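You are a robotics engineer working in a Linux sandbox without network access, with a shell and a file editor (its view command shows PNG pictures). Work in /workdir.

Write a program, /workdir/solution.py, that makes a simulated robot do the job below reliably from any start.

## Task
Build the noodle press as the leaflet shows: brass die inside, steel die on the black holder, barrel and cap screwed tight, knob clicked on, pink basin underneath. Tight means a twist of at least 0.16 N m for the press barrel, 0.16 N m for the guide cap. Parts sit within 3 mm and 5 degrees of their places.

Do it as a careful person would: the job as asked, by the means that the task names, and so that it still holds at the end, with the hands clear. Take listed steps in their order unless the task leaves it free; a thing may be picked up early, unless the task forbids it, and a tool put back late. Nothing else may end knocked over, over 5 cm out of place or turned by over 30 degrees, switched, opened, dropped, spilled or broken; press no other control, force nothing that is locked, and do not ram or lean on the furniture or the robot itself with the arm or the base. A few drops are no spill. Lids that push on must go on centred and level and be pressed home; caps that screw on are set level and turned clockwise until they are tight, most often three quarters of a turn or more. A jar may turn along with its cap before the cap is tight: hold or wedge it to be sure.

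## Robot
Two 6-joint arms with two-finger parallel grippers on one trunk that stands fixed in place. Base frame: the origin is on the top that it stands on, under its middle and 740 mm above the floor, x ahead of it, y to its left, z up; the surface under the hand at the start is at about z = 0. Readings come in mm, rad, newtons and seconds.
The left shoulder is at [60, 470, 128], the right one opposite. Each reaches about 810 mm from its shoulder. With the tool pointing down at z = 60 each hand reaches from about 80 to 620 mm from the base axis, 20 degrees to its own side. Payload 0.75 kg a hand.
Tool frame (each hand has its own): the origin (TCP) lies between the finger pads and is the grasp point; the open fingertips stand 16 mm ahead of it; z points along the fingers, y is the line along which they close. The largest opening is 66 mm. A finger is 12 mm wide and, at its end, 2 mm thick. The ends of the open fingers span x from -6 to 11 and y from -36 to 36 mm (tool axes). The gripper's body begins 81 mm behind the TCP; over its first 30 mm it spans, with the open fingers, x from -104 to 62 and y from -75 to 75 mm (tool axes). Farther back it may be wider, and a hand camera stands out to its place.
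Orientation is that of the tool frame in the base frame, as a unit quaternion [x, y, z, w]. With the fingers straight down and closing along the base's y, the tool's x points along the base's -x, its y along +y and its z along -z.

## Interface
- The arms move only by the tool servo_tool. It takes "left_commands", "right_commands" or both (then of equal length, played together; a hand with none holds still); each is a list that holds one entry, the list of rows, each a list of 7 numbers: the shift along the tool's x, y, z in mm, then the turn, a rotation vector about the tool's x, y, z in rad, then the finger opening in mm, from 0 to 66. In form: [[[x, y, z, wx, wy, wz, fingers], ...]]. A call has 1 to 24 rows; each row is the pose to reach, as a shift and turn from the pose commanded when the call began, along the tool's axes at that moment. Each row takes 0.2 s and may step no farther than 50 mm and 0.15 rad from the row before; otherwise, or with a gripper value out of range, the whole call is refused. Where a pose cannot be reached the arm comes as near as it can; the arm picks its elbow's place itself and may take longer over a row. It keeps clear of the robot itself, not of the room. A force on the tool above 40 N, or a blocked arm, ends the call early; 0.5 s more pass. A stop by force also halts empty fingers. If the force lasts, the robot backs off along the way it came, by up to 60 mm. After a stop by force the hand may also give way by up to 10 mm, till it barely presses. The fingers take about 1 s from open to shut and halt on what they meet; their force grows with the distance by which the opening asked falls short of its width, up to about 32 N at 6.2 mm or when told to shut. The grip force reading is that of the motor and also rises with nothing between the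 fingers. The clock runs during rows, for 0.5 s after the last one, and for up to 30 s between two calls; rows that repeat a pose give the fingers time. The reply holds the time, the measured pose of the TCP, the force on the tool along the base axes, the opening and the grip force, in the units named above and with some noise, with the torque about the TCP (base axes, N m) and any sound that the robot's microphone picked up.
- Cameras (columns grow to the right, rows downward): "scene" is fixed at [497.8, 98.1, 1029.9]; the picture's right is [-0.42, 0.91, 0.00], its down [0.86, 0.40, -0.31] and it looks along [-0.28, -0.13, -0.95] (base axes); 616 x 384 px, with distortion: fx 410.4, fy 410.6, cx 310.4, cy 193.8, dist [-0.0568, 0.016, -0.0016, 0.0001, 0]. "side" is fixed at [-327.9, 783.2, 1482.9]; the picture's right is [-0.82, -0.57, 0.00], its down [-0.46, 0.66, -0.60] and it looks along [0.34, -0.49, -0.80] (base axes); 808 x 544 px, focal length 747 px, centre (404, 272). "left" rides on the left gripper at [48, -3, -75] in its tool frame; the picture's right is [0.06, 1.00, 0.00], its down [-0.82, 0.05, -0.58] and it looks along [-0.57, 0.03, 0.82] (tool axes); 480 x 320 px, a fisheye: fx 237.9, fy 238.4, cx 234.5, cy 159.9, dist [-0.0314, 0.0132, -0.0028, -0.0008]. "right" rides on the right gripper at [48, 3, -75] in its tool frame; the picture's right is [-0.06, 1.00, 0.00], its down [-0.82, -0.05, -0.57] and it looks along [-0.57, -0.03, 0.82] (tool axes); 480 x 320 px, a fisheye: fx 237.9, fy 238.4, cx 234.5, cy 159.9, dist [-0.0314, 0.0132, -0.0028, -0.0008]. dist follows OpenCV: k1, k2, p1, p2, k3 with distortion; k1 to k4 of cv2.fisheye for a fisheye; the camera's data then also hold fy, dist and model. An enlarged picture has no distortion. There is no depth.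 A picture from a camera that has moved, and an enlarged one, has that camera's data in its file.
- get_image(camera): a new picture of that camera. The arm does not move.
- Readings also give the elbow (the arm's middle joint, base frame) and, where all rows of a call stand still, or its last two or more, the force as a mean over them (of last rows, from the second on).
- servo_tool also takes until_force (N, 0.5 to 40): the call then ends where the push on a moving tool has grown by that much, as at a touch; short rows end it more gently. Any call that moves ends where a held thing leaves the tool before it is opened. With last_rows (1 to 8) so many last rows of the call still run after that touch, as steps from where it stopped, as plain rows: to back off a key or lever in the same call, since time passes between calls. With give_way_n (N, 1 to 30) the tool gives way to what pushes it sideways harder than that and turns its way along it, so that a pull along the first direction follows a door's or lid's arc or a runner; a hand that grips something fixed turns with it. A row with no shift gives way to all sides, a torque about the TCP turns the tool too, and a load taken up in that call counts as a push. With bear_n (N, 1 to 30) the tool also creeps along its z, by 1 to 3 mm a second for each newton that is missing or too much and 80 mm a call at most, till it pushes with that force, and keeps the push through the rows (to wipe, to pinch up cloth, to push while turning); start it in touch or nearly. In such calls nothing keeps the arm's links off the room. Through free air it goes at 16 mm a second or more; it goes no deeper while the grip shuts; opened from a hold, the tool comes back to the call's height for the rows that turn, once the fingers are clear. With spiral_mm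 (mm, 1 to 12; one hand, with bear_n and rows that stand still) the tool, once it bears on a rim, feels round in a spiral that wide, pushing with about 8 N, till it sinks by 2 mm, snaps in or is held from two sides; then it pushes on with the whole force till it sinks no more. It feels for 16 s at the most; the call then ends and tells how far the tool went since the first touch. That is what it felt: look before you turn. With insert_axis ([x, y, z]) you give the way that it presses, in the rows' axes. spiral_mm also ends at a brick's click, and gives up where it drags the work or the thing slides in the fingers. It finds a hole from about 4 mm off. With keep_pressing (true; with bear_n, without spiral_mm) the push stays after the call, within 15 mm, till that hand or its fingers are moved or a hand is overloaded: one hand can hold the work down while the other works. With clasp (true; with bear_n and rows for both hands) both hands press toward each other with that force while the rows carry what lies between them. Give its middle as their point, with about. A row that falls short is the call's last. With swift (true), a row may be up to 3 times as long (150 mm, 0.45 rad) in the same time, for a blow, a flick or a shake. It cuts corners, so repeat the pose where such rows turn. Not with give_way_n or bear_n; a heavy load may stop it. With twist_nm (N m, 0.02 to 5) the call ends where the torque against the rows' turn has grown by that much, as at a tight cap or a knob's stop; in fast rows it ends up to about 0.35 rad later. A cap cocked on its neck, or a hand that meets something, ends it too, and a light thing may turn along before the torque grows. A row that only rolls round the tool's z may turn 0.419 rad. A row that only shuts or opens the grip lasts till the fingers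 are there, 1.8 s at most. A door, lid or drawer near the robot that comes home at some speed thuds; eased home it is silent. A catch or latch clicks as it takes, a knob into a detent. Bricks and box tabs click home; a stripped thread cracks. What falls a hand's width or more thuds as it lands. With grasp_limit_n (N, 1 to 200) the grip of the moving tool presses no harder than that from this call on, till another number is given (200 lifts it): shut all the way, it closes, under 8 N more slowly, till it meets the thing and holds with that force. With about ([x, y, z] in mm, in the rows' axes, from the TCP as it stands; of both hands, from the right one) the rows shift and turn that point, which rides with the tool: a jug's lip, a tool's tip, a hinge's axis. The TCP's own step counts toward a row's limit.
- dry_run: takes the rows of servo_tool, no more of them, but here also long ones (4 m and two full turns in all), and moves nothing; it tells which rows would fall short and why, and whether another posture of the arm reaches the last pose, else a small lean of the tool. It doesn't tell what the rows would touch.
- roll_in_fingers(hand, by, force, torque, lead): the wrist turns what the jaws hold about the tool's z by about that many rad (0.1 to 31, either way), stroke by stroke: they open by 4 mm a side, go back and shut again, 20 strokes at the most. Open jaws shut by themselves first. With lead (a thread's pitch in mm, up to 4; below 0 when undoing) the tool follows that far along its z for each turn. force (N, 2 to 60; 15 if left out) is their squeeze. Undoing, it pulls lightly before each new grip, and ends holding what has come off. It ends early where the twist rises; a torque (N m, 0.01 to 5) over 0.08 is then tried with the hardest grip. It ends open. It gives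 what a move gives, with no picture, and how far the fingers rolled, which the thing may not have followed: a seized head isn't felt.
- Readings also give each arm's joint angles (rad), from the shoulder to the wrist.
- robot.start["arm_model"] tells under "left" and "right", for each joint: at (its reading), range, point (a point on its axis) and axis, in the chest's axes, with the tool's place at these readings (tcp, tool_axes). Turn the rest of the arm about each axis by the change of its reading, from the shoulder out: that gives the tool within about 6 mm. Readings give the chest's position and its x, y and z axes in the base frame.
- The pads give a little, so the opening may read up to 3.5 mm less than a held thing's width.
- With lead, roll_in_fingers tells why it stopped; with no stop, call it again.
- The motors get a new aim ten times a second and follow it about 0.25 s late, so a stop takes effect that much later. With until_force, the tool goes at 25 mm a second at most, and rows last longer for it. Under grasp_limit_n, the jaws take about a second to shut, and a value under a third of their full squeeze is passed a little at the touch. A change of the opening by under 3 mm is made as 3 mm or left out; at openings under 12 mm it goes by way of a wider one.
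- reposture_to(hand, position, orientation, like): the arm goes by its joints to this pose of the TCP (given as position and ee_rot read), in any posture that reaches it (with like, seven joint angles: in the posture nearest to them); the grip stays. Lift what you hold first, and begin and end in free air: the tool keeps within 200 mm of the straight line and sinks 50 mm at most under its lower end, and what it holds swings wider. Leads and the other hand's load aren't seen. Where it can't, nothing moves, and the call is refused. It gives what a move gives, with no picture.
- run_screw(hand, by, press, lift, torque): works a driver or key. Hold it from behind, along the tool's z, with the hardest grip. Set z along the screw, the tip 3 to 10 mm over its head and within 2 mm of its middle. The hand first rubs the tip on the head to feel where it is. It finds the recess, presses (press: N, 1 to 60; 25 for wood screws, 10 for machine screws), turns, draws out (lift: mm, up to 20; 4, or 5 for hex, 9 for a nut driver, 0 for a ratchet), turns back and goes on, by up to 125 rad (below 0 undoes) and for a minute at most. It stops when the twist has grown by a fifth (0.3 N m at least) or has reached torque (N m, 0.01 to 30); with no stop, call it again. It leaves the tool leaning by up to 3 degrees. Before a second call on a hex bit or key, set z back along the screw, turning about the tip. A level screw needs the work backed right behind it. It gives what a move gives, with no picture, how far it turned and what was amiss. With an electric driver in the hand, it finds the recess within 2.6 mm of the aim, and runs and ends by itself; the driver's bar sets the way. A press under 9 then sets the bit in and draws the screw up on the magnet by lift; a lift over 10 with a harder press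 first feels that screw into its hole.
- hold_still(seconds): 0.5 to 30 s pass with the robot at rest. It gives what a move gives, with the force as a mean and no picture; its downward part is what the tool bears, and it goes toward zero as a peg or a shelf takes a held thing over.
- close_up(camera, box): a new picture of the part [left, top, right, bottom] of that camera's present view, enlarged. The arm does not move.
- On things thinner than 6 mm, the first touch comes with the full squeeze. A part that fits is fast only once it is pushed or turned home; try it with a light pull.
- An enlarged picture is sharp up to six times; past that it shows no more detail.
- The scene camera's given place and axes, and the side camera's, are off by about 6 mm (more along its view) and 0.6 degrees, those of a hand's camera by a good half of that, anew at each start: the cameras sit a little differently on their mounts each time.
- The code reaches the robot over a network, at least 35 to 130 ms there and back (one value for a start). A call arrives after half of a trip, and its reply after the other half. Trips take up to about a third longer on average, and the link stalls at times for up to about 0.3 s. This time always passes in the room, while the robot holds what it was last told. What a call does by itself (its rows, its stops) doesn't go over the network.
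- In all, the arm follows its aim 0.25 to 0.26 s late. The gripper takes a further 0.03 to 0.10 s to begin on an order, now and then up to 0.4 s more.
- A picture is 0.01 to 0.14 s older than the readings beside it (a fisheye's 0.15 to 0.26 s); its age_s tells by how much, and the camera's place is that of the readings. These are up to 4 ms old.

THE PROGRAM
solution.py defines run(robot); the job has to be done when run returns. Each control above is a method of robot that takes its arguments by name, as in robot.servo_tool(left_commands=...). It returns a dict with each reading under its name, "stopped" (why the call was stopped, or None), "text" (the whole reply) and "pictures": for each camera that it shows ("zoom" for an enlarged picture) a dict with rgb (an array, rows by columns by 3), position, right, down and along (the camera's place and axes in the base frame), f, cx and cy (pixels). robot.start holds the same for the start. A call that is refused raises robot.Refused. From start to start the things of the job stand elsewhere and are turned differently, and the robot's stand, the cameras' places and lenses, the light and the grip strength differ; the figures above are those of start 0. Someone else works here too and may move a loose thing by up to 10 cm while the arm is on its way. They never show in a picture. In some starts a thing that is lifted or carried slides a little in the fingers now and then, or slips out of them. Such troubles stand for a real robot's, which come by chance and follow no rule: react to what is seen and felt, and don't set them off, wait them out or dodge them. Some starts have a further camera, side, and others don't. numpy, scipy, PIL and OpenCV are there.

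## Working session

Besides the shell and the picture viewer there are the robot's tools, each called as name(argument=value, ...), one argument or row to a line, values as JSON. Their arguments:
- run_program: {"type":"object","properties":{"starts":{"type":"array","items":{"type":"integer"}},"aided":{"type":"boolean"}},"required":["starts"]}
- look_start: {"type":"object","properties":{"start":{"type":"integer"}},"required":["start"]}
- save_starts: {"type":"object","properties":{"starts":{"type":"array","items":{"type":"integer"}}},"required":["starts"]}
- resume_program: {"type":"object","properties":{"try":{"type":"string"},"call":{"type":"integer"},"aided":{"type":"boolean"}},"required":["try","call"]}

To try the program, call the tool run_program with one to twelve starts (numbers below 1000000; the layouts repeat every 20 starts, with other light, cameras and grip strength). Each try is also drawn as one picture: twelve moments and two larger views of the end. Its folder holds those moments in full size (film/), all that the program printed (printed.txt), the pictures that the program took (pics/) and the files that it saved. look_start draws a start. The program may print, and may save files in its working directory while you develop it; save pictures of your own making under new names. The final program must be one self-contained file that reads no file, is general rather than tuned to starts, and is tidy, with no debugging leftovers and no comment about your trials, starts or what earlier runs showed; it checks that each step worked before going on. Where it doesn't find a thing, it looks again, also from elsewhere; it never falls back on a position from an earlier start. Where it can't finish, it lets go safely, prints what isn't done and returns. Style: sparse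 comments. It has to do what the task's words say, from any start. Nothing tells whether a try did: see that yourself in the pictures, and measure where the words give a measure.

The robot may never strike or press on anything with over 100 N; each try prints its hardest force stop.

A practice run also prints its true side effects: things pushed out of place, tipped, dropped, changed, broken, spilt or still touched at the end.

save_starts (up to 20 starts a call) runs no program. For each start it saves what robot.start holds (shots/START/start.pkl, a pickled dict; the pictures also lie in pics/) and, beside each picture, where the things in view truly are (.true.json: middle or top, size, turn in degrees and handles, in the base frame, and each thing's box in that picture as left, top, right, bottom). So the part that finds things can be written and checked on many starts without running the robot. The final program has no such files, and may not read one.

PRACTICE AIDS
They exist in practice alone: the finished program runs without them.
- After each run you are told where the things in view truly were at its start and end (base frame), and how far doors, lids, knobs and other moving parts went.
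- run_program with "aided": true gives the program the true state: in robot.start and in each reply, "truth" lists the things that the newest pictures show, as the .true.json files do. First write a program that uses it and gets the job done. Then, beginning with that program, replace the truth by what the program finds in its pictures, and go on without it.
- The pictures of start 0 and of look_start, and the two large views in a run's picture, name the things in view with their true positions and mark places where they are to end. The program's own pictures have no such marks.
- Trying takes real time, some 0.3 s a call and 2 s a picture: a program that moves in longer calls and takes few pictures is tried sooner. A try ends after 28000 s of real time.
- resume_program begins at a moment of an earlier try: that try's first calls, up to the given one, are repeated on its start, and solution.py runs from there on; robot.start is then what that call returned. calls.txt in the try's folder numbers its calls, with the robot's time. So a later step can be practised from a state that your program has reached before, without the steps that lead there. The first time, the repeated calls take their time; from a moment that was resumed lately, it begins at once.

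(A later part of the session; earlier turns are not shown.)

```bash
cd /workdir && cat src/a_geom.py src/b_view.py
```

```text
"""Builds the rice noodle press: basin, two dies, barrel, plunger, cap and knob. Units: mm, rad, N."""
from contextlib import suppress
from itertools import chain
from typing import NamedTuple

import cv2
import numpy as np
from scipy.ndimage import gaussian_filter1d
from scipy.spatial.transform import Rotation

X, Y, Z = np.eye(3)
DEG = np.pi / 180


class Trouble(Exception):
    """A step did not go as planned."""


# ---------------------------------------------------------------- geometry

def unit(v):
    return v / (np.linalg.norm(v, axis=-1, keepdims=True) + 1e-12)


def rot(v):
    return cv2.Rodrigues(np.asarray(v, float))[0]


def rotvec(R):
    return Rotation.from_matrix(R[:3, :3]).as_rotvec()


def frame(p=(0, 0, 0), R=np.eye(3)):
    T = np.eye(4)
    T[:3, :3], T[:3, 3] = R, p
    return T


def inv(T):
    return frame(-T[:3, :3].T @ T[:3, 3], T[:3, :3].T)


def carry(T, P):
    return np.asarray(P, float) @ T[:3, :3].T + T[:3, 3]


def shifted(T, d):
    return frame(d) @ T


def turned(T, w, about):
    R = rot(w)
    return frame(about - R @ about, R) @ T


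def swing(a, b):
    """The shortest rotation vector from direction a to direction b."""
    n = np.cross(a, b)
    return unit(n) * np.arctan2(np.linalg.norm(n), np.dot(a, b))


def tilt(T):
    return np.arccos(np.clip(T[2, 2], -1, 1))


def wrap(a):
    return (a + np.pi) % (2 * np.pi) - np.pi


def heading(a):
    return np.array([np.cos(a), np.sin(a), 0])


# Solids are functions that give the signed distance of points.

def cylinder(T, r, z0, z1):
    Ti = inv(T)

    def distance(P):
        Q = carry(Ti, P)
        a = np.hypot(Q[..., 0], Q[..., 1]) - r
        b = np.maximum(z0 - Q[..., 2], Q[..., 2] - z1)
        return np.hypot(np.maximum(a, 0), np.maximum(b, 0)) + np.minimum(np.maximum(a, b), 0)
    return distance


def turned_solid(T, profile):
    """A convex profile, (r, z) from top to bottom, turned about z."""
    Ti, profile = inv(T), np.array(profile, float)
    normals = unit(np.diff(profile, axis=0)[:, ::-1] * [-1, 1])
    offsets = (normals * profile[:-1]).sum(1)

    def distance(P):
        Q = carry(Ti, P)
        r, z = np.hypot(Q[..., 0], Q[..., 1]), Q[..., 2]
        return np.max([profile[-1, 1] - z, z - profile[0, 1], *(a * r + b * z - c for (a, b), c in zip(normals, offsets))], axis=0)
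    return distance


def box(T, low, high):
    Ti, low, high = inv(T), np.array(low), np.array(high)

    def distance(P):
        Q = carry(Ti, P)
        d = np.moveaxis(np.maximum(low - Q, Q - high), -1, 0).copy()
        return np.sqrt((np.maximum(d, 0) ** 2).sum(0)) + np.minimum(d.max(0), 0)
    return distance


def convex(T, faces):
    """Faces are pairs of a point and an outward normal."""
    Ti = inv(T)
    N = unit(np.array([n for _, n in faces], float))
    D = (N * np.array([p for p, _ in faces])).sum(1)
    N, D = N @ Ti[:3, :3], D - N @ Ti[:3, 3]
    return lambda P: np.max([P @ n - d for n, d in zip(N, D)], axis=0)


def distance(solids, P):
    d = np.full(np.shape(P)[:-1], 1e3)
    for solid in solids:
        d = np.minimum(d, solid(P))
    return d


def hidden(solids, P, eye, margin):
    if not len(P):
        return np.zeros(0, bool)
    middle, width = P.mean(0), np.linalg.norm(P - P.mean(0), axis=1).max() + 12
    ray = np.linspace(middle, eye, int(np.linalg.norm(eye - middle) / 20) + 2)
    solids = [solid for solid in solids if solid(ray).min() < width]
    way = eye - P
    steps = np.minimum(1.5 + 400 * np.linspace(0, 1, 56) ** 1.8, np.linalg.norm(way, axis=1, keepdims=True) - 15)
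    return distance(solids, P[:, None] + unit(way)[:, None] * steps[..., None]).min(1) < margin
# ---------------------------------------------------------------- pictures

def camera_frame(pic):
    return frame(pic["position"], Rotation.from_matrix(np.array([pic["right"], pic["down"], pic["along"]]).T).as_matrix())


class View:
    """A picture with its camera's pose; a hand's picture also has the tool's pose and the fingers."""

    def __init__(self, pic, T=None, tool=None, fingers=()):
        self.pic, self.rgb, self.tool, self.fingers = pic, pic["rgb"], tool, list(fingers)
        self.T = camera_frame(pic) if T is None else T
        self.size = np.array(self.rgb.shape[1::-1])
        log = np.log(self.rgb.astype(np.float32) + 12)
        self.tones = np.dstack([log.mean(2), log[..., 0] - log[..., 1], log[..., 1] - log[..., 2]])

    @property
    def eye(self):
        return self.T[:3, 3]

    def project(self, P):
        pic = self.pic
        x, y, z = np.moveaxis(carry(inv(self.T), P), -1, 0)
        if pic.get("model") == "fisheye":
            r = np.hypot(x, y) + 1e-9
            t = np.minimum(np.arctan2(r, z), 1.6)
            k = t * np.polyval([*pic["dist"][::-1], 1], t * t) / r
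            x, y = x * k, y * k
        else:
            x, y = np.clip(x / np.maximum(z, 1), -9, 9), np.clip(y / np.maximum(z, 1), -9, 9)
            if pic.get("model") == "radial":
                k1, k2, p1, p2, k3 = pic["dist"]
                r2 = np.minimum(x * x + y * y, 2)
                k = np.polyval([k3, k2, k1, 1], r2)
                x, y = (x * k + 2 * p1 * x * y + p2 * (r2 + 2 * x * x),
                        y * k + 2 * p2 * x * y + p1 * (r2 + 2 * y * y))
        return np.stack([pic["f"] * x + pic["cx"], pic.get("fy", pic["f"]) * y + pic["cy"]], -1) - 0.5

    def inside(self, uv, border=3):
        (w, h), u, v = self.size / 2, uv[..., 0] + 0.5, uv[..., 1] + 0.5
        ok = (np.abs(u - w) < w - border) & (np.abs(v - h) < h - border)
        return ok & (np.hypot(u - w, v - h) < 0.97 * w - border) if self.pic.get("model") == "fisheye" else ok

    def scale(self, P):
        """Pixels per mm at a point."""
        across = unit(np.cross(P - self.eye, self.T[:3, 1]))
        return float(np.linalg.norm(self.project(P + across) - self.project(P)))

    def sample(self, uv, image=None):
        uv = uv.astype(np.float32)
        image = self.tones if image is None else image
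        return cv2.remap(image, uv[..., 0], uv[..., 1], cv2.INTER_LINEAR, borderMode=cv2.BORDER_REPLICATE)


def close_up(robot, camera, view, P, half):
    middle = np.clip(view.project(P), half, view.size - half)
    return robot.close_up(camera=camera, box=[*map(float, middle - half), *map(float, middle + half)])["pictures"]["zoom"]


class FixedCamera:
    def __init__(self, robot, name):
        self.robot, self.name, self.correction, self.before = robot, name, np.eye(4), None

    def view(self, pic):
        view = View(pic, self.correction @ camera_frame(pic))
        view.camera = self
        return view

    def look(self):
        return self.view(self.robot.get_image(camera=self.name)["pictures"][self.name])

    def zoom(self, view, P, radius):
        half = np.clip(radius * view.scale(P), view.size[1] / 12, view.size[1] / 2)
        return self.view(close_up(self.robot, self.name, view, P, half * view.size / view.size[1]))


# Colours as the red and warm tones by which they differ from the table's wood.
COLOURS = {"wood": (0, 0), "brass": (0.04, 0.42), "steel": (-0.17, -0.3), "walnut": (0.14, -0.08), "pink": (0.19, -0.3), "red": (0.62, -0.3)}


def table_grid(x, y, z, step):
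    a, b = np.meshgrid(np.arange(*x, step), np.arange(*y, step), indexing="ij")
    return np.stack([a, b, np.full(a.shape, z)], -1).astype(float)


def colour_share(view, P, colour):
    """How much each of the points shows a colour."""
    uv = view.project(table_grid((-60, 560), (-560, 560), 0, 10))
    tones = view.sample(uv)[view.inside(uv)]
    if len(tones) < 20:
        return np.zeros(P.shape[:-1])
    tones = tones[tones[:, 2] > np.percentile(tones[:, 2], 80) - 0.15]
    uv = view.project(P)
    tones = view.sample(uv) - np.median(tones, axis=0)
    likely = {name: np.exp(-np.hypot((tones[..., 1] - red) / 0.03, (tones[..., 2] - warm) / 0.06)) for name, (red, warm) in COLOURS.items()}
    return likely[colour] / (sum(likely.values()) + 1e-30) * np.clip((tones[..., 0] + 1.3) / 0.4, 0, 1) * view.inside(uv)


def peaks(score, least, apart, most):
    tops = np.argwhere((score == cv2.dilate(score, np.ones((2 * apart + 1,) * 2))) & (score > least))
    found = []
    for top in sorted(tops, key=lambda top: -score[tuple(top)]):
        if all(np.abs(top - other).max() > apart for other in found):
            found.append(tuple(top))
    return found[:most]


def change(view, before, P):
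    """How much each of the points looks different from an earlier view."""
    difference = cv2.GaussianBlur(view.tones - before.tones, (0, 0), 0.8)
    difference = np.linalg.norm(difference - np.median(difference, axis=(0, 1)), axis=2)
    return np.clip(view.sample(view.project(P), cv2.dilate(difference, np.ones((3, 3)))) / 0.1 - 0.7, 0, 1)


def blobs(view, before, colour, z, inner, outer, most=6, step=3):
    """Places at a height where a patch of a colour lies, wider than the inner and narrower than the outer radius."""
    P = table_grid((-130, 720), (-580, 660), z, step)
    share = colour_share(view, P, colour) * (change(view, before, P) if before else 1)
    r = np.hypot(*np.mgrid[-40:41, -40:41]) * step
    disc, rim = r <= inner, (r > outer) & (r < outer + 9)
    score = cv2.filter2D(share.astype(np.float32), -1, disc / disc.sum() - rim / rim.sum())
    return [P[i] for i in peaks(score, 0.22, int(outer / step * 0.7), most)]


# An edge model is an array of rows: point, tangent, outward direction, and the weights of the three
# tones (bright, red, warm) that are higher inside. With no weights any contrast counts.
ANY = np.zeros(3)
BRIGHT, RED, WARM = np.eye(3)


def edge_rows(P, tangent, out, tone):
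    return np.hstack([P, *(np.broadcast_to(a, P.shape) for a in (tangent, out, tone))])


def ring(centre, r, tone=ANY, n=60):
    a = (np.arange(n) + 0.5) * 2 * np.pi / n
    out = np.stack([np.cos(a), np.sin(a), 0 * a], 1)
    return edge_rows(np.asarray(centre) + r * out, np.cross(Z, out), out, tone)


def line(a, b, out, tone=ANY, step=6):
    a, b = np.array(a, float), np.array(b, float)
    n = max(1, int(np.linalg.norm(b - a) / step))
    return edge_rows(a + (np.arange(n)[:, None] + 0.5) / n * (b - a), unit(b - a), np.array(out, float), tone)


def facing(E, eye):
    return ((eye - E[:, :3]) * E[:, 6:9]).sum(1) > 0


def lathe(profile, eye, creases=(), tone=ANY, centre=(0, 0, 0), step=2.2):
    """The outline of a convex turned shape, (r, z) from top to bottom, and the listed creases."""
    eye = eye - centre
    profile = np.array(profile, float)
    d = np.diff(profile, axis=0)
    normals = np.vstack([[0, 1], unit(np.stack([-d[:, 1], d[:, 0]], 1)), [0, -1]])
    n = int(np.clip(2 * np.pi * profile[:, 0].max() / step, 16, 110))
    parts = []
    for i, (r, z) in enumerate(profile):
        E = ring((0, 0, z), r, tone, n)
        sight = eye - E[:, :3]
        sight = np.stack([(sight * E[:, 6:9]).sum(1), sight[:, 2]], 1)
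        above, below = sight @ normals[i] > 0, sight @ normals[i + 1] > 0
        mean = normals[i] + normals[i + 1]
        E[:, 6:9] = E[:, 6:9] * mean[0] + Z * mean[1]
        E[above & below, 9:] = 0
        parts.append(E[(above != below) | (above & below & (i in creases))])
    far, bearing = np.hypot(*eye[:2]) + 1e-6, np.arctan2(eye[1], eye[0])
    for (r0, z0), (r1, z1), (nr, nz) in zip(profile, profile[1:], normals[1:]):
        c = (r0 - nz / max(nr, 1e-6) * (eye[2] - z0)) / far
        if abs(c) < 1 and np.hypot(r1 - r0, z1 - z0) > step:
            for side in (1, -1):
                u = heading(bearing + side * np.arccos(c))
                parts.append(line(u * r0 + Z * z0, u * r1 + Z * z1, u * nr + Z * nz, tone, step))
    E = np.vstack(parts)
    E[:, :3] += centre
    return E


def image_edges(view, E, T):
    P = carry(T, E[:, :3])
    uv = view.project(P)
    along = unit(view.project(P + 0.2 * E[:, 3:6] @ T[:3, :3].T) - uv)
    normal = along[:, ::-1] * [1, -1]
    outward = ((view.project(P + 0.2 * E[:, 6:9] @ T[:3, :3].T) - uv) * normal).sum(1)
    return P, uv, along, normal * np.where(outward < 0, -1, 1)[:, None]


def contrast(drop, tone):
    return np.where(tone.any(-1), np.einsum("...k,...k", drop, tone), np.sqrt(np.einsum("...k,...k", drop, drop)))


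def seek_edges(view, E, T, reach):
    """For each model point the four best edges along its normal: their offsets and strengths."""
    P, uv, along, normal = image_edges(view, E, T)
    s = np.arange(-reach - 3, reach + 3.01, 0.5)
    grid = uv[:, None] + s[:, None] * normal[:, None]
    tones = sum(view.sample(grid + k * along[:, None]) for k in (-2, -1, 0, 1, 2)) / 5
    score = contrast(-2 * gaussian_filter1d(tones, 1.8, axis=1, order=1), E[:, None, 9:])
    a, b, c = score[:, :-2], score[:, 1:-1], score[:, 2:]
    s = s[1:-1]
    peak = (b >= a) & (b > c) & (b > 0.012) & (np.abs(s) <= reach)
    k = np.arange(len(E))[:, None], np.argsort(-b * peak * np.exp(-(s / reach) ** 2), axis=1)[:, :4]
    offset = s[k[1]] + 0.25 * (a[k] - c[k]) / np.minimum(a[k] - 2 * b[k] + c[k], -1e-9)
    strength = peak[k] * np.tanh(b[k] / 0.04)
    strength *= (b[k] / (b[k].max(1, keepdims=True) + 1e-9)).clip(0, 1) ** 0.3
    return P, uv, normal, np.where(peak[k], offset, 0), strength


def visible_edges(view, model, T, others):
    eye = carry(inv(T), view.eye)
    E = model.edges(eye)
    P = carry(T, E[:, :3])
    foreshortened = np.linalg.norm(np.cross(unit(E[:, :3] - eye), E[:, 3:6]), axis=1) < np.arange(len(E)) * 0.618 % 1
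    keep = view.inside(view.project(P)) & ~foreshortened
    keep[keep] = ~hidden(model.solids(T), P[keep], view.eye, -0.7)
    keep[keep] = ~hidden([*others, *view.fingers], P[keep], view.eye, 0.8)
    return E[keep]


def slide(view, model, T, others, reach):
    """Shifts a model across the line of sight, by up to reach mm, to where its edges match best."""
    E = visible_edges(view, model, T, others)
    if len(E) < 12:
        return T, 0.0
    E = E[::len(E) // 120 + 1]
    P, uv, _, normal = image_edges(view, E, T)
    middle = P.mean(0)
    pixels = reach * view.scale(middle)
    step = max(1.0, pixels / 16)
    soft = cv2.GaussianBlur(view.tones, (0, 0), 0.8 * step)
    a = np.arange(-pixels, pixels + 0.01, step)
    shifts = np.stack(np.meshgrid(a, a), -1).reshape(-1, 2)
    at = uv + shifts[:, None]
    drop = view.sample(at - step * normal, soft) - view.sample(at + step * normal, soft)
    score = (np.tanh(contrast(drop, E[:, 9:]) / 0.2) * view.inside(at)).mean(1)
    best = (score - 0.03 * (shifts ** 2).sum(1) / pixels ** 2).argmax()
    sight = unit(middle - view.eye)
    across = unit(np.cross(view.T[:3, 1], sight))
    plane = np.array([across, np.cross(sight, across)])
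    J = view.project(middle + plane) - view.project(middle)
    return shifted(T, np.linalg.solve(J.T, shifts[best]) @ plane), float(score[best])


def consensus(J, offsets, strength, soft, off, spread, draws):
    """The small motion that the most edges agree on, from random draws of edges, and its information."""
    prior = np.diag(spread ** -2.0)
    J, offsets, n = J / soft[:, None], offsets / soft[:, None], np.arange(len(J))

    def gains(x, widen=1.0):
        return strength / (1 + ((offsets - (x @ J.T)[..., None]) / widen) ** 2) ** 2

    def merit(x):
        return gains(x).max(-1).sum(-1) - (((x + off) / spread) ** 2).sum(-1)

    starts = np.zeros((1, 6))
    if draws and strength.any():
        random = np.random.default_rng(0)
        chance = strength.max(1) * (((J @ np.linalg.inv(J.T @ J + prior)) * J).sum(1) + 3 / len(J))
        i = random.choice(len(J), (draws, 7), p=chance / chance.sum())
        k = (strength[i] * random.random((draws, 7, 4))).argmax(-1)
        Jt = np.swapaxes(J[i], 1, 2)
        x = np.linalg.solve(Jt @ J[i] + prior, Jt @ offsets[i, k][..., None] - (prior @ off)[:, None])[..., 0]
        starts = np.vstack([starts, x[np.argsort(-merit(x))[:8]]])
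    results = []
    for x in starts:
        for widen in (2, 1.4, 1, 1, 1):
            gain = gains(x, widen)
            k = gain.argmax(1)
            Jw = 0.25 * J.T * gain[n, k]
            x = np.linalg.solve(Jw @ J + prior, Jw @ offsets[n, k] - prior @ off)
        results.append((x, Jw @ J))
    return max(results, key=lambda result: merit(result[0]))


class Fit(NamedTuple):
    pose: np.ndarray
    share: float
    information: np.ndarray


def fit(views, model, T, spread, reaches, others=(), axes=np.eye(3), prior=None):
    """Fits a model's edges to pictures, seeking within each reach (mm) in turn. spread (mm, rad, along
    axes) tells how far it may lie from the prior. share is the part of the edges that match."""
    prior = T if prior is None else prior
    for reach in reaches:
        pivot, found = carry(T, model.middle), []
        for view in views:
            E = visible_edges(view, model, T, others)
            if len(E) >= 4:
                scale = view.scale(carry(T, E[:, :3].mean(0)))
                pixels = max(2.0, reach * scale)
                P, uv, normal, offsets, strength = seek_edges(view, E, T, pixels)
                G = np.stack([((view.project(P + 0.1 * e) - uv) * normal).sum(1) * 10 for e in np.eye(3)], 1)
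                found.append((np.hstack([G @ axes, np.cross(P - pivot, G) @ axes]), offsets, strength,
                              np.full(len(E), max(0.6, pixels / 5)), np.full(len(E), max(0.9, 0.3 * scale))))
        if sum(len(part[0]) for part in found) < 20:
            return Fit(T, 0.0, np.zeros((6, 6)))
        J, offsets, strength, soft, near = map(np.concatenate, zip(*found))
        off = np.r_[(pivot - carry(prior, model.middle)) @ axes, rotvec(T @ inv(prior)) @ axes]
        x, information = consensus(J, offsets, strength, soft, off, np.array(spread, float), 500 * (reach > 1.6))
        T = shifted(turned(T, axes @ x[3:], pivot), axes @ x[:3])
    return Fit(T, float((np.sqrt(strength) * (np.abs(offsets - (J @ x)[:, None]) < near[:, None])).max(1).mean()), information)
```

```bash
cd /workdir && cat src/c_models.py src/c_parts.py
```

```text
# ---------------------------------------------------------------- models

ORIGIN = np.eye(4)
NECK, HOLDER, PITCH = np.array([0, 0, 93.0]), np.array([35, -108, 18.0]), 2.0


class Stand:
    """The origin lies on the table, under the neck. Parts that are screwed tight count as its own."""
    middle = np.array([10, -20, 40.0])

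    def __init__(self):
        self.fixed = []

    def edges(self, eye):
        parts = []
        for (x0, x1, y0, y1), tone in (((-99.8, 119.7, -139.6, 84.8), -RED - WARM), ((-65, -45, -130, -70), BRIGHT)):
            for a, b, out in (((x0, y0), (x0, y1), -X), ((x1, y0), (x1, y1), X), ((x0, y0), (x1, y0), -Y), ((x0, y1), (x1, y1), Y)):
                E = line((*a, 4), (*b, 4), out, tone, 8)
                parts.append(E if tone is BRIGHT else E[~facing(E, eye)])
        disc = lathe([(36.7, 84), (36.7, 75.7)], eye, tone=RED, step=3.5)
        neck = ring((0, 0, 93), 20.9, -RED, 40)
        parts += [disc[disc[:, 0] < 24], neck[~facing(neck, eye)],
                  lathe([(20.7, 18), (20.7, 4)], eye, tone=-BRIGHT, centre=HOLDER * [1, 1, 0], step=4)]
        arm = [line((105.2, -33.5, 84), (105.2, 33.5, 84), X, RED)]
        for s in (1, -1):
            arm += [line((82, 33.5 * s, 84), (30, 22 * s, 84), (-0.2, s, 0), RED, 5), line((82, 33.5 * s, 84), (105, 33.5 * s, 84), s * Y, RED, 5)]
        for part in self.fixed:
            parts.append(part.edges(eye - part.tight * Z)[::2] + np.eye(12)[2] * part.tight)
        return np.vstack(parts + [E[~facing(E, eye)] for E in arm])

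    def solids(self, T):
        return [box(T, (-100, -140, 0), (120, 85, 4)), box(T, (79, -34, 0), (105.3, 34, 84)),
                convex(T, [((0, 0, 84), Z), ((0, 0, 75.7), -Z), ((0, 0, 0), -X), ((82, 0, 0), X),
                           ((30, 22, 0), (-0.223, 1, 0)), ((30, -22, 0), (-0.223, -1, 0))]),
                cylinder(T, 36.7, 75.7, 84), cylinder(T, 21, 84, 93), cylinder(T @ frame(HOLDER), 20.8, -14, 0),
                cylinder(T @ frame((42, 47.5, 0)), 4.5, 0, 19), cylinder(T @ frame((42, -47.5, 0)), 4.5, 0, 19),
                *(solid for part in self.fixed for solid in part.solids(T @ frame(part.tight * Z)))]

    def keep_free(self, T):
        """The room in which the basin is brought in."""
        return box(T, (-110, -150, 0), (130, 150, 200))


class Leaflet:
    """The origin lies on the table, under its middle. It faces -x and stands before a wall."""
    middle = np.array([-60, 0, 50.0])

    def edges(self, eye):
        return np.vstack([line((-94, -210, 1), (-94, 210, 1), -X, -WARM, 10),
                          *(line((-94, 210 * s, 2), (-10, 210 * s, 146), s * Y, -WARM, 6) for s in (1, -1))])

    def solids(self, T, half=214):
        return [convex(T, [((-99, 0, 0), (-265, 0, 152)), ((100, 0, 0), (265, 0, 30)), ((0, 0, 270), Z), ((0, half, 0), Y), ((0, -half, 0), -Y)]),
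                convex(frame(T[:3, 3]), [((100, 0, 0), -X)])]


class Fingers:
    """In the tool's frame."""
    middle = np.zeros(3)

    def __init__(self, width):
        self.half = width / 2

    def edges(self, eye):
        lines = (((0, 0, 16), (8, 0, 16), Z), ((-2.05, 0.26, 14), (-23.33, 6.2, -45), -X), ((8.86, 3, 14), (15.7, 17.9, -20), X))
        return np.vstack([line((a + self.half * Y) * [1, s, 1], (b + self.half * Y) * [1, s, 1], out, -BRIGHT, 1.2)
                          for a, b, out in lines for s in (1, -1)])

    def solids(self, T):
        return []

    def shape(self, T):
        return [box(T, (-110, -80, -150), (30, 80, -62)),
                *(convex(T, [((0, 0, 16.5), Z), ((0, 0, -85), -Z), ((-1.7, 0, 16), (-1, 0, 0.36)), ((10, 0, 16), (1, 0, 0.2)),
                             ((0, s * self.half, 16), (0, -s, -0.08)), ((0, s * (self.half + 2.5), 16), (0, s, 0.46))]) for s in (1, -1))]


def robot_solids():
    return [cylinder(ORIGIN, 48, -5, 115), cylinder(ORIGIN, 24, 0, 1000),
            *(cylinder(frame((60, y, 0)), 100, -5, 165) for y in (470, -470)),
            *(box(frame((60, y, 0)), (-185, -45, -5), (0, 45, 75)) for y in (470, -470))]


def table(P):
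    return P[..., 2]


# ---------------------------------------------------------------- parts

class Part:
    """A turned part: z runs along its axis from the middle of its foot.

    pieces: convex profiles with their creases. patch: height, inner and outer radius of its colour.
    tilts: how it may rest on the table. across: its width at the height hold, where the tool's
    point pad takes it, leaning by steepest at most when setting it on. seat: its foot in the stand's frame. gates: heights over the seat where
    it has to pass a tight place. play, slack: how far aside and how high it may seem when seated."""
    holes, hole, tone, tight, fast = (), 0, ANY, None, True
    play, slack = 4.0, 2.5
    best_lean, steepest, lean_cost = 10, 60, 1 / 30

    def __init__(self):
        self.profile = np.vstack([profile for profile, _ in self.pieces])
        self.radius, self.height = self.profile.max(0)
        self.middle, self.size = self.height / 2 * Z, max(1.2 * self.radius, 0.6 * self.height)
        self.opening, self.anchor = min(66, self.across + 24), self.middle
        self.pose, self.last, self.mounted, self.turns = None, None, False, 0.0

    @property
    def done(self):
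        return self.mounted and self.fast

    def fills(self, width):
        return -5 < width - self.across < 4

    def outline(self, eye):
        return np.vstack([lathe(profile, eye, creases, self.tone) for profile, creases in self.pieces])

    def marks(self, eye):
        return self.bores(self.height) if eye[2] > self.height else []

    def bores(self, z):
        return [ring(p + z * Z, self.hole, ANY, int(6 + self.hole * (2 + self.hole))) for p in self.holes]

    def edges(self, eye):
        return np.vstack([self.outline(eye), *self.marks(eye)])

    def solids(self, T):
        return [turned_solid(T, profile) for profile, _ in self.pieces]

    def balls(self, n=12):
        """Small balls (x, y, z, radius) along the part's rims."""
        return np.array([[*(r - 2) * heading(a)[:2], np.clip(z, 2, self.height - 2), 2] for profile, _ in self.pieces
                         for r, z in (profile[0], max(profile), profile[-1]) for a in np.arange(n) * 2 * np.pi / n])

    def exposed(self, view, T, others):
        """How much of the part a view shows."""
        P = carry(T, self.outline(carry(inv(T), view.eye))[::3, :3])
        return (view.inside(view.project(P)) & ~hidden([*others, *view.fingers], P, view.eye, -2)).mean()

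    def lowest(self, T):
        return T[2, 3] + (self.profile[:, 1] * T[2, 2] - self.profile[:, 0] * np.sin(tilt(T))).min()

    def resting(self, place, degrees, yaw=0.0):
        """The pose on the table with its middle over a place."""
        T = frame(place, rot(yaw * Z) @ rot(degrees * DEG * Y)) @ frame(-self.middle)
        return shifted(T, -self.lowest(T) * Z)

    def rested(self, T):
        """The pose without the tilt that the camera's errors give it."""
        off = min((tilt(T) - degrees * DEG for degrees in self.tilts), key=abs)
        return turned(T, off * unit(np.cross(T[:3, 2], Z)), carry(T, self.hold * Z)) if abs(off) < 0.06 else T

    def sits(self, T):
        """Whether a pose, taken from its seat, is that of a seated part."""
        x, y, z = carry(T, self.hold * Z)
        return np.hypot(x, y) < self.play and -7 < z - self.hold < self.slack and tilt(T) < 4 * DEG

    def locate(self, view, T, spread, reach, others, axes=np.eye(3), prior=None):
        prior = T if prior is None else prior
        plain = Outline(self) if len(self.holes) > 1 else self
        T = slide(view, plain, T, others, reach)[0] if reach else T
        T = fit([view], plain, T, spread, [5, 3, 1.7], others, axes, prior).pose
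        marks = self.marks(carry(inv(T), view.eye))
        if len(marks) > 1:
            E = np.vstack(marks)
            rims = np.array([E[:, :3] + d * E[:, 6:9] for d in (-0.5, 0.5)])
            turns = [frame(R=rot(a * Z)) for a in np.arange(0, 60, 2) * DEG]
            turn = max(turns, key=lambda U: contrast(np.subtract(*view.sample(view.project(carry(T @ U, rims)))), ANY).mean())
            T = T @ turn
            prior = prior @ frame(R=rot(rotvec(inv(prior) @ T) * Z))
        return fit([view], self, T, spread, [1.7, 1, 0.6], others, axes, prior)

    def grasp(self, lean, height=None):
        """The tool's pose in the part's frame."""
        R = attitude(0, lean * DEG)
        return frame(((height or self.hold) + 3 * abs(np.sin(lean * DEG))) * Z - R @ self.pad, R)

    def grasps(self):
        """Grasps to set it on with, and how much each is to be avoided: leaning far forward, the camera loses the stand."""
        leans = range(-self.steepest, self.steepest + 1, 5)
        return [(self.grasp(lean), self.lean_cost * abs(lean - self.best_lean) + (lean > 45)) for lean in leans]

    def other_grasps(self):
        """Grasps to move it or turn it over with, by the fingers' lowest corners."""
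        turns = [(attitude(0, lean * DEG), lean) for lean in range(-175, 181, 5)]
        return [(frame(self.shifting[abs(lean) > 90] * Z - R @ (self.pad + 3 * np.sin(2 * lean * DEG) * X), R), 0.3 * (lean < 0)) for R, lean in turns]

    def ways_in(self):
        """Places of the foot, from the seat, that lead to it."""
        return [[(self.gates[0] + 15) * Z, 0 * Z]]


class Outline:
    def __init__(self, part):
        self.edges, self.solids, self.middle = part.outline, part.solids, part.middle


def circle_of(n, r, start=0.0):
    return [r * heading(start + 2 * np.pi * i / n) for i in range(n)]


class Die(Part):
    pieces = ([(20.2, 15), (21, 14.2), (21, 4.6)], ()), ([(13.9, 4.6), (13.9, 1.2), (12.5, 0)], ())
    patch, tilts, mass = (12, 15, 27), (0, 180, 90), 0.1
    across, hold, shifting, pad, gates = 42, 9, (9.5, 8), np.array([4, 0, 14.0]), (5,)

    def marks(self, eye):
        return super().marks(eye) if eye[2] > 0 else self.bores(0)


class BrassDie(Die):
    name, colour, tone = "brass die", "brass", WARM
    holes, hole = [0 * X, *circle_of(6, 5.5), *circle_of(12, 11, 15 * DEG)], 1.07
    seat = NECK - 5 * Z


class SteelDie(Die):
    name, colour = "steel die", "steel"
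    holes, hole = [0 * X, *circle_of(6, 9.1)], 2.6
    seat = HOLDER - 5 * Z


class Barrel(Part):
    name, colour = "barrel", "steel"
    pieces = ([(24.7, 85), (24.7, 18.8)], (0,)), ([(24.7, 18.8), (28.6, 16.9), (28.6, 0)], (0, 1, 2))
    patch, tilts, mass = (32, 18, 55), (93, 0, 180), 0.3
    across, hold, shifting, pad = 50, 50, (45, 40), np.array([2, 0, 4.0])
    best_lean, steepest, lean_cost = 40, 110, 1 / 150
    seat, gates, play, slack = 92 * Z, (11,), 5, 4
    tight, turning, fast = 85.7, 60, False

    def marks(self, eye):
        return [ring(85 * Z, 22.8)] if eye[2] > 85 else [ring(0 * Z, 22)] if eye[2] < 0 else []


class Plunger(Part):
    name, colour = "plunger", "steel"
    pieces = (([(3.6, 125), (5, 123.4), (5, 109)], ()), ([(6, 109), (6, 14.5)], (0,)),
              ([(20.8, 14.5), (21.3, 14), (21.3, 0.5), (20.8, 0)], ()))
    patch, tilts, mass = (11, 15, 30), (0, 98), 0.2
    across, hold, shifting, pad = 12, 90, (42, 42), np.array([2, 0, 5.0])
    best_lean, steepest, lean_cost = 10, 100, 1 / 60
    seat, gates, play, slack = 103 * Z, (68,), 6, 12

    def __init__(self):
        super().__init__()
        self.anchor = 7 * Z


class Cap(Part):
    name, colour, tone = "cap", "brass", WARM
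    pieces = ([(27.9, 21), (29, 18), (29, 2), (28.5, 0)], (3,)),
    holes, hole = [0 * X], 6.95
    patch, tilts, mass = (16, 23, 36), (0, 180, 90), 0.15
    across, hold, shifting, pad = 57, 10, (11, 10), np.array([3, 0, 10.0])
    best_lean = 20
    seat, gates, slack = 163 * Z, (65, 8), 3
    tight, turning, fast = 157, 12, False

    def marks(self, eye):
        return super().marks(eye) if eye[2] > 0 else [ring(0 * Z, 25.8)]


class Knob(Part):
    name, colour = "knob", "walnut"
    pieces = (([(14.2, 36), (19.7, 34.5), (22.1, 32.6), (23, 30.3), (23, 21.8), (21.6, 19.3), (13, 14)], ()),
              ([(13, 14), (13, 0)], ()))
    patch, tilts, mass = (27, 17, 32), (0, 180, 90, 65), 0.03
    across, hold, shifting, pad = 46, 26, (26, 24), np.array([3, 0, 8.0])
    best_lean = 20
    seat, gates, play, slack, fast = 212 * Z, (16,), 4.5, 5, False


class Basin(Part):
    name, colour = "basin", "pink"
    pieces = ([(70, 46.5), (63.5, 25.4), (48.5, 0.5)], (0,)),
    patch, tilts, mass = (35, 55, 80), (0,), 0.06
    across, hold, pad = 3, 35, np.array([3, 0, 5.0])
    seat, gates, play = 4 * Z, (3,), 2.2

    def grasps(self):
        """The fingers straddle the wall."""
        turns = [(rot(-17 * DEG * X) @ attitude(yaw, lean * DEG), lean) for yaw in (0, np.pi) for lean in range(-30, 41, 10)]
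        return [(frame((0, 65, self.hold) - R @ self.pad, R), abs(lean) / 40) for R, lean in turns]

    other_grasps = grasps

    def ways_in(self):
        low = np.array([-16, 0, 10])
        return [[low + 110 * heading(a) + 85 * Z, low + 110 * heading(a), low, 0 * Z] for a in (95 * DEG, 135 * DEG, 180 * DEG)]
```

```bash
cd /workdir && cat src/d_arm.py
```

```text
# ---------------------------------------------------------------- arms

DOWN, TIP = np.diag([-1.0, 1, -1]), np.array([4, 0, 16.0])
LOW = np.array([-0.95, -1.75, 0.5, -2.95, 0.25, -2.95])
HIGH = np.array([1.315, 1.18, 3.0, 2.95, 2.15, 2.95])
# Each joint's dead band (rad): unloaded, and for each N m that it bears; its sag under the arm and under a load.
FRICTION, BINDING = np.array([4.7, 2.6, 3.5, 3.2, 2.6, 5.6]) / 1000, np.array([0, 1.12, 1.12, 1, 1, 0]) / 1000
SAG, GIVE = np.array([0, 2.3, 2.1, 6, 6, 0]) / 1000, np.array([0, 6, 6, 20, 20, 20]) / 1000


def attitude(yaw, lean=0.0, side=0.0):
    """Fingers down, leaning toward the heading yaw; the camera looks that way too."""
    return rot(yaw * Z) @ rot(-lean * Y) @ rot(side * X) @ DOWN


def spin(axis, a):
    return Rotation.from_rotvec(np.multiply.outer(np.ravel(a), axis)).as_matrix().reshape(np.shape(a) + (3, 3))


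def forward(q):
    """The tool's poses and the elbow's places, from the shoulder."""
    upper = spin(Z, q[..., 0]) @ spin(Y, q[..., 1])
    fore = upper @ spin(Y, q[..., 2])
    elbow = upper @ [59.55, 0, 300]
    T = np.tile(np.eye(4), q.shape[:-1] + (1, 1))
    T[..., :3, :3] = fore @ spin(Z, q[..., 3]) @ spin(Y, q[..., 4]) @ spin(Z, q[..., 5])
    T[..., :3, 3] = elbow + 300 * fore[..., 2] + 199.7 * T[..., :3, 2]
    return T, elbow


def backward(T):
    """The joint angles; out of reach the elbow comes out straight."""
    x, y, z = np.moveaxis(T[..., :3, 3] - 199.7 * T[..., :3, 2], -1, 0)
    upper, kink = np.hypot(59.55, 300), np.arctan2(59.55, 300)
    bend = np.arccos(np.clip((x * x + y * y + z * z - upper ** 2 - 300 ** 2) / (600 * upper), -1, 1))
    waist = np.arctan2(y, x)
    shoulder = np.arctan2(np.hypot(x, y), z) - np.arctan2(300 * np.sin(bend), upper + 300 * np.cos(bend)) - kink
    M = np.swapaxes(spin(Z, waist) @ spin(Y, shoulder + bend + kink), -1, -2) @ T[..., :3, :3]
    return np.stack([waist, shoulder, bend + kink, np.arctan2(M[..., 1, 2], M[..., 0, 2]),
                     np.arccos(np.clip(M[..., 2, 2], -1, 1)), np.arctan2(M[..., 2, 1], -M[..., 2, 0])], -1)


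def between(A, B, n):
    d, w = B[:3, 3] - A[:3, 3], rotvec(B @ inv(A))
    return np.array([frame(A[:3, 3] + k * d, rot(k * w) @ A[:3, :3]) for k in np.arange(1, n + 1) / n])


def gap(A, B):
    return np.linalg.norm(B[:3, 3] - A[:3, 3]), np.linalg.norm(rotvec(B @ inv(A)))


def hand_balls(width):
    """Balls (x, y, z, radius) that cover the hand."""
    balls = []
    for z in (16, 8, 0, -10, -22, -36, -50, -64):
        k = 16 - z
        balls += [(x, s * (width / 2 + y), z, 1 + k / 14) for s in (1, -1) for x in (-1.2 - 0.36 * k, 4, 9.6 + 0.2 * k) for y in (0.1 * k, 2 + 0.44 * k)]
    balls += [(x, y, z, 20) for x in (-18, 18) for y in np.linspace(-62, 62, 6) for z in (-92, -112)]
    balls += [(x, y, z, 20) for x in (-50, -76, -102) for y in (-15, 15) for z in (-110, -135)]
    balls += [(52, 0, -79, 18), (45, 0, -105, 22)] + [(0, 0, z, 42) for z in (-140, -170, -200)]
    return np.array(balls)


class Arm:
    """Poses and joint angles are the true ones, as the camera has calibrated them, unless named motor."""

    def __init__(self, robot, side):
        self.robot, self.side = robot, side
        self.shoulder = np.array([60, 470 if side == "left" else -470, 128.0])
        self.errors, self.trim, self.sightings, self.base_doubt = np.zeros(21), np.eye(4), [], 15
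        self.read(robot.start)
        self.aim, self.opening, self.held, self.holding = self.motor_pose, 66.0, None, None
        self.usual = self.motor
        self.park = backward(frame((240, -0.04 * self.shoulder[1], 172), DOWN))
        self.bias, self.adrift = np.zeros(6), True
        camera = camera_frame(robot.start["pictures"][side])
        self.given_mount = frame((48, -2.9 * np.sign(self.shoulder[1]), -74.6), (inv(self.motor_pose) @ camera)[:3, :3])
        self.camera_shift = (camera - self.motor_pose @ self.given_mount)[:3, 3]
        self.before, self.snags = None, []
        self.mount, self.knows_fingers, self.heard_snap = self.given_mount, False, False

    def read(self, reply):
        self.reply, self.width = reply, reply[self.side + "_gripper_width"]
        self.motor_pose = frame(reply[self.side + "_position"], Rotation.from_quat(reply[self.side + "_ee_rot"]).as_matrix())
        self.motor = backward(shifted(self.motor_pose, -self.shoulder))

    def corrected(self, motor, errors):
        return motor + errors[:6] + errors[6:12] * (motor - self.usual)

    def motor_for(self, q):
        return (q - self.errors[:6] + self.errors[6:12] * self.usual) / (1 + self.errors[6:12])

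    def room(self, q):
        """How far a posture keeps from the joints' limits."""
        motor = self.motor_for(q) * [-np.sign(self.shoulder[1]), 1, 1, 1, 1, 1]
        return np.minimum(motor - LOW, HIGH - motor).min(-1)

    def wariness(self, q):
        """How near each posture comes to those in which something went wrong."""
        return sum(np.maximum(0, 1 - np.abs(q - snag).max(-1) / 0.4) for snag in self.snags) + np.zeros(q.shape[:-1])

    def base(self):
        return self.trim @ frame(self.shoulder + self.errors[12:15])

    def flange(self):
        return frame(self.errors[15:18], rot(self.errors[18:]))

    def pose_at(self, q):
        return self.base() @ forward(q)[0] @ self.flange()

    def joints_for(self, T):
        return backward(inv(self.base()) @ T @ inv(self.flange()))

    @property
    def joints(self):
        return self.corrected(self.motor, self.errors)

    @property
    def pose(self):
        return self.pose_at(self.joints)

    @property
    def foot(self):
        """Where the held part's foot is."""
        return carry(self.pose, self.holding[:3, 3])

    @property
    def twist(self):
        """The torque with which the hand turns clockwise, seen from above."""
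        return self.reply[self.side + "_moment"][2]

    @property
    def parked(self):
        return np.abs(self.joints - self.park).max() < 0.15

    def bearing(self, P):
        return np.arctan2(*(P - self.shoulder)[1::-1])

    def solid(self):
        T, elbow = forward(self.joints)
        wrist = carry(T, -199.7 * Z)
        centres = carry(self.base(), np.vstack([np.linspace(0 * Z, elbow, 6), np.linspace(elbow, wrist, 7), np.linspace(wrist, T[:3, 3], 4)]))
        radii = np.r_[np.full(13, 60), 70, 125, 100, 50]
        return lambda P: (np.linalg.norm(P[..., None, :] - centres, axis=-1) - radii).min(-1)

    # --- seeing

    def view(self, pic):
        motor = backward(shifted(camera_frame(pic) @ inv(self.given_mount), -self.shoulder - self.camera_shift))
        tool = self.pose_at(self.corrected(motor, self.errors))
        view = View(pic, tool @ self.mount, tool, Fingers(self.width).shape(tool))
        view.camera = self
        self.motor = view.motor = motor
        return view

    def look(self):
        return self.view(self.robot.get_image(camera=self.side)["pictures"][self.side])

    def zoom(self, view, P, radius):
        return self.view(close_up(self.robot, self.side, view, P, np.clip(radius * view.scale(P), 40, 158) * np.ones(2)))

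    def find_fingers(self, pic):
        """Measures where the camera sits on the hand."""
        view, fingers = View(pic, self.given_mount), Fingers(self.width)
        T = slide(view, fingers, ORIGIN, (), 8)[0]
        T, share, _ = fit([view], fingers, T, [4, 4, 5, 0.004, 0.004, 0.004], [6, 5, 3, 2, 1, 0.5], prior=ORIGIN)
        note("fingers", self.side, share, T[:3, 3])
        if share > 0.8:
            self.mount, self.knows_fingers = inv(T) @ self.given_mount, True

    def calibrate(self, view, seen, stand):
        """Fits the arm's errors to all views of the stand so far; what is left of the last is trimmed off."""
        doubt = np.linalg.inv(seen.information + np.diag(np.repeat([30, 0.1], 3) ** -2.0))
        weight = np.linalg.cholesky(np.linalg.inv(doubt + np.diag(np.repeat([0.4, 0.002], 3) ** 2))).T
        self.sightings.append((view.motor, inv(seen.pose) @ view.T, weight))
        left = self.refit(stand)
        local = np.diag(np.repeat([2, 0.003], 3) ** 2)
        x = -local @ np.linalg.solve(local + doubt, left)
        self.trim = shifted(turned(ORIGIN, x[3:], carry(stand, Stand.middle)), x[:3])

    def refit(self, stand):
        motors, cameras, weights = map(np.array, zip(*self.sightings))
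        cameras = stand @ cameras
        spread = np.repeat([0.04, 0.008, self.base_doubt, 0.8, 0.004], [6, 6, 3, 3, 3])
        spread[14] = 1.5

        def misses(x):
            e = x * spread
            T = frame(self.shoulder + e[12:15]) @ forward(self.corrected(motors, e))[0] @ frame(e[15:18], rot(e[18:])) @ self.mount
            turn = Rotation.from_matrix(T[:, :3, :3] @ np.swapaxes(cameras[:, :3, :3], 1, 2)).as_rotvec()
            return np.hstack([(T - cameras)[:, :3, 3] + np.cross(turn, carry(stand, Stand.middle) - cameras[:, :3, 3]), turn])

        def misfit(x):
            return np.r_[(weights @ misses(x)[..., None]).ravel(), x]

        x = self.errors / spread
        for step in range(4):
            r = misfit(x)
            J = np.stack([(misfit(x + 1e-4 * e) - r) / 1e-4 for e in np.eye(len(x))], 1)
            w = 1 / (1 + (r / 4) ** 2) if step and len(motors) > 4 else np.ones(len(r))
            x = x - np.linalg.solve((J.T * w) @ J, (J.T * w) @ r)
        self.errors, self.trim = x * spread, np.eye(4)
        return misses(x)[-1]

    # --- moving

    def band(self, motor):
        """The middle and the half-width of the commands that leave the joints at rest."""
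        T, elbow = forward(motor[..., None, :] + np.eye(7, 6) * 1e-4)
        own = elbow[..., 2] + 1.5 * T[..., 2, 3] - 210 * T[..., 2, 2]
        load = self.held.mass * (T[..., 2, :] @ self.holding @ np.r_[self.held.middle, 1]) if self.held else 0 * own
        own, load = (98.1 * (height[..., 6:] - height[..., :6]) for height in (own, load))
        return motor + self.bias - SAG * own - GIVE * load, FRICTION + BINDING * np.abs(own + load)

    def motor_poses(self, motor):
        return frame(self.shoulder) @ forward(np.array(motor))[0]

    def rezero(self):
        """Sets the commanded pose outright: rows are relative to it, and it isn't told."""
        aim = self.motor_poses(self.band(self.motor)[0])
        try:
            self.read(self.robot.reposture_to(hand=self.side, position=aim[:3, 3].tolist(), like=self.reply[self.side + "_joint angles"],
                                              orientation=Rotation.from_matrix(aim[:3, :3]).as_quat().tolist()))
        except self.robot.Refused:
            return
        self.aim, self.adrift = self.motor_pose if self.reply["stopped"] else aim, False

    def send(self, aims, opening=None, **options):
        """Plays motor poses as rows. Returns why the call was stopped, or None."""
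        self.opening = self.opening if opening is None else float(opening)
        far, angle = gap(self.aim, aims[0])
        aims = [*between(self.aim, aims[0], int(max(far / 45, angle / 0.14)) + 1), *aims[1:]][:24]
        rows = [[*map(float, D[:3, 3]), *map(float, rotvec(D)), self.opening] for D in inv(self.aim) @ np.array(aims)]
        before = self.motor_pose
        try:
            self.read(self.robot.servo_tool(**{self.side + "_commands": [rows]}, **options))
        except self.robot.Refused as refusal:
            raise Trouble(f"a move was refused: {refusal}") from refusal
        text = self.reply["text"]
        stopped = self.reply["stopped"] or ("out of reach" if "out of reach" in text else None)
        self.heard_snap |= "snap" in text or "click" in text
        if stopped:
            self.aim, self.adrift = self.motor_pose, True
        elif "bear_n" in options:
            self.aim, self.adrift = shifted(self.aim, (self.motor_pose - before)[:3, 3]), True
        else:
            self.aim = aims[-1]
        if self.held and self.opening == 0 and ("left the tool" in text or self.width < self.held.across - 7):
            part, self.held = self.held, None
            part.last = carry(self.pose @ self.holding, part.middle)
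            raise Trouble(f"the {part.name} slipped out of the fingers")
        return stopped

    def follow(self, path, rest=True, **options):
        """Follows joint angles row by row, leading each joint by its friction."""
        if self.adrift:
            self.rezero()
        motors = self.motor_for(np.array(path))
        middles, halves = self.band(motors)
        push, pushes = np.zeros(6), []
        for step in np.diff([self.motor, *motors], axis=0):
            push = np.clip(push + step / 0.0015, -1, 1)
            pushes.append(push)
        aims = list(middles + halves * pushes)
        aims = list(self.motor_poses(aims + [aims[-1], aims[-1], middles[-1]] if rest else aims))
        while aims:
            stopped = self.send(aims[:22], **options)
            if stopped:
                return stopped
            aims = aims[22:]

    def paced(self, corners, step=30):
        """Rows along straight lines in joint space, with a soft start and end."""
        dense = np.vstack([np.linspace(a, b, 40) for a, b in zip(corners, corners[1:])])
        T = forward(dense)[0]
        turn = Rotation.from_matrix(T[1:, :3, :3] @ np.swapaxes(T[:-1, :3, :3], 1, 2)).magnitude()
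        cost = np.max([np.linalg.norm(np.diff(T[:, :3, 3], axis=0), axis=1) / step, turn / 0.105,
                       np.abs(np.diff(dense, axis=0)).max(1) / 0.14], axis=0)
        s = np.r_[0, np.cumsum(cost + 1e-9)]
        n = int(s[-1]) + 3
        speed = np.minimum(1, np.minimum(np.arange(n) + 1, n - np.arange(n)) / 2.5)
        at = np.cumsum(speed) / speed.sum() * s[-1]
        return np.stack([np.interp(at, s, column) for column in dense.T], 1)

    def straight(self, T, step=12, **options):
        far, angle = gap(self.pose, T)
        path = self.joints_for(between(self.pose, T, int(max(far / step, angle / 0.07)) + 1))
        if self.room(path).min() < -0.12 or np.abs(np.diff([self.joints, *path], axis=0)).max() > 0.6:
            raise Trouble(f"the {self.side} arm can't reach that far")
        return self.follow(path, **options)

    def move(self, T, step=12):
        stopped = self.straight(T, step)
        if stopped:
            raise Trouble(f"the {self.side} arm was stopped: {stopped}")

    def bear(self, force, rows, **options):
        """Creeps down till the hand pushes with a force."""
        return self.send([self.aim] * rows, bear_n=force, insert_axis=[*map(float, -self.pose[2, :3])], **options)

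    def settle(self, T, point, across, height, tries=8):
        """Steps up to a pose till a point of the tool's frame is in its place. The wrist takes the last steps."""
        for _ in range(tries):
            miss, angle = carry(T, point) - carry(self.pose, point), gap(self.pose, T)[1]
            aside = np.hypot(*miss[:2])
            if aside < across and abs(miss[2]) < height and angle < 0.025:
                break
            if aside < 2.2 and abs(miss[2]) < height and angle < 0.016:
                J = ((self.pose_at(self.joints + 1e-4 * np.eye(6)[3:5]) - self.pose) @ np.r_[point, 1])[:, :2] / 1e-4
                step = np.linalg.solve(J @ J.T + 900 * np.eye(2), J @ miss[:2])
                goal = self.joints + np.r_[0, 0, 0, step, 0]
                stopped = self.follow([goal])
            else:
                goal = self.joints_for(T)
                stopped = self.straight(T)
            self.bias = np.clip(self.bias + 0.4 * (goal - self.joints), -0.006, 0.006)
            if stopped:
                raise Trouble(f"the {self.side} arm was stopped: {stopped}")

    def grip(self, opening, **options):
        self.send([self.aim] * 2, opening, **options)

    def clearances(self, q, solids, balls):
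        """How far each of the hand's balls, and eight along the forearm, stay from the solids at each posture."""
        T, elbow = forward(q)
        P = balls[:, :3] @ np.swapaxes(T[..., :3, :3], -1, -2) + T[..., None, :3, 3]
        k = np.linspace(0, 1, 9)[1:, None]
        wrist = T[..., :3, 3] - 199.7 * T[..., :3, 2]
        P = np.concatenate([P, elbow[..., None, :] * k + wrist[..., None, :] * (1 - k)], -2)
        return distance(solids, carry(self.base(), P)) - np.r_[balls[:, 3], np.full(8, 42)]

    def clearance(self, q, solids):
        balls = hand_balls(max(self.width, self.opening))
        if self.held:
            load = self.held.balls()
            balls = np.vstack([balls, np.c_[carry(self.holding, load[:, :3]), load[:, 3]]])
        return self.clearances(q, solids, balls).min(-1)

    def raised(self, q, height):
        T = shifted(self.pose_at(q), height * Z)
        wrist = carry(T, -199.7 * Z) - self.shoulder
        inward = max(0, np.hypot(*wrist[:2]) - np.sqrt(max(590 ** 2 - wrist[2] ** 2, 0)))
        return self.joints_for(shifted(T, -inward * unit(wrist * [1, 1, 0])))

    def route(self, goal, solids):
        """The shortest way by joints, lifted at either end as need be, that keeps well clear."""
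        start, ways = self.joints, []
        for a, b in [(0, 0), *((a, b) for a in (0, 50, 120, 200, 300) for b in (0, 50, 120, 200, 300) if a or b)]:
            corners = [start, self.raised(start, a), self.raised(goal, b), goal]
            if self.room(np.array(corners[1:3])).min() > min(self.room(start), 0) - 0.02:
                ways.append(self.paced(corners))
        ends = self.clearance(np.array([start, goal]), solids)
        best = None
        for way in sorted(ways, key=len):
            P = self.pose_at(np.array([start, *way]))[:, :3, 3]
            wanted = np.minimum(25, np.minimum(ends[0] + 0.3 * np.linalg.norm(P - P[0], axis=1), ends[1] + 0.3 * np.linalg.norm(P - P[-1], axis=1)))
            lack = (wanted[1:] - self.clearance(way, solids)).max()
            if best is None or lack < best[0]:
                best = lack, way
            if lack < 2:
                break
        if best is None or best[0] > 14:
            raise Trouble(f"the {self.side} arm has no clear way")
        return best[1]

    def go(self, goal, solids):
        way = self.route(goal, solids)
        self.trim, self.bias = np.eye(4), np.zeros(6)
        stopped = self.follow(way)
        if stopped:
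            raise Trouble(f"the {self.side} arm was stopped: {stopped}")

    def retreat(self, solids):
        """Draws the empty hand back by the way that gains the most room."""
        inward = unit((self.shoulder - self.pose[:3, 3]) * [1, 1, 0])
        shifts = [far * unit(lift * Z + draw * inward - self.pose[:3, 2]) for far in (25, 50) for lift in (0, 1) for draw in (0, 0.4, 1)]
        ways = [self.joints_for(between(self.pose, shifted(self.pose, d), 5)) for d in shifts]
        ways = [way for way in ways if self.room(way).min() > min(0, self.room(self.joints)) - 0.02]
        if ways:
            self.follow(max(ways, key=lambda way: np.minimum(self.clearance(way, solids), 25).sum()))

    def viewpoints(self, P, far, solids, leans=(0, 0.25, 0.5), sides=(0,)):
        """Clear postures from which the camera sees a point, just below the fingertips."""
        R = np.array([attitude(self.bearing(P) + a, b, c) for a in np.arange(-2.4, 2.5, 0.3) for b in leans for c in sides])
        T = np.tile(np.eye(4), (len(R), 1, 1))
        T[:, :3, :3], T[:, :3, 3] = R, P - R @ (self.mount[:3, 3] + far * np.array([-0.33, 0, 0.944]))
        q = self.joints_for(T)
        q = q[(self.room(q) > 0.03) & (self.wariness(q) < 0.5)]
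        return q[self.clearance(q, solids) > 20] if len(q) else q
```

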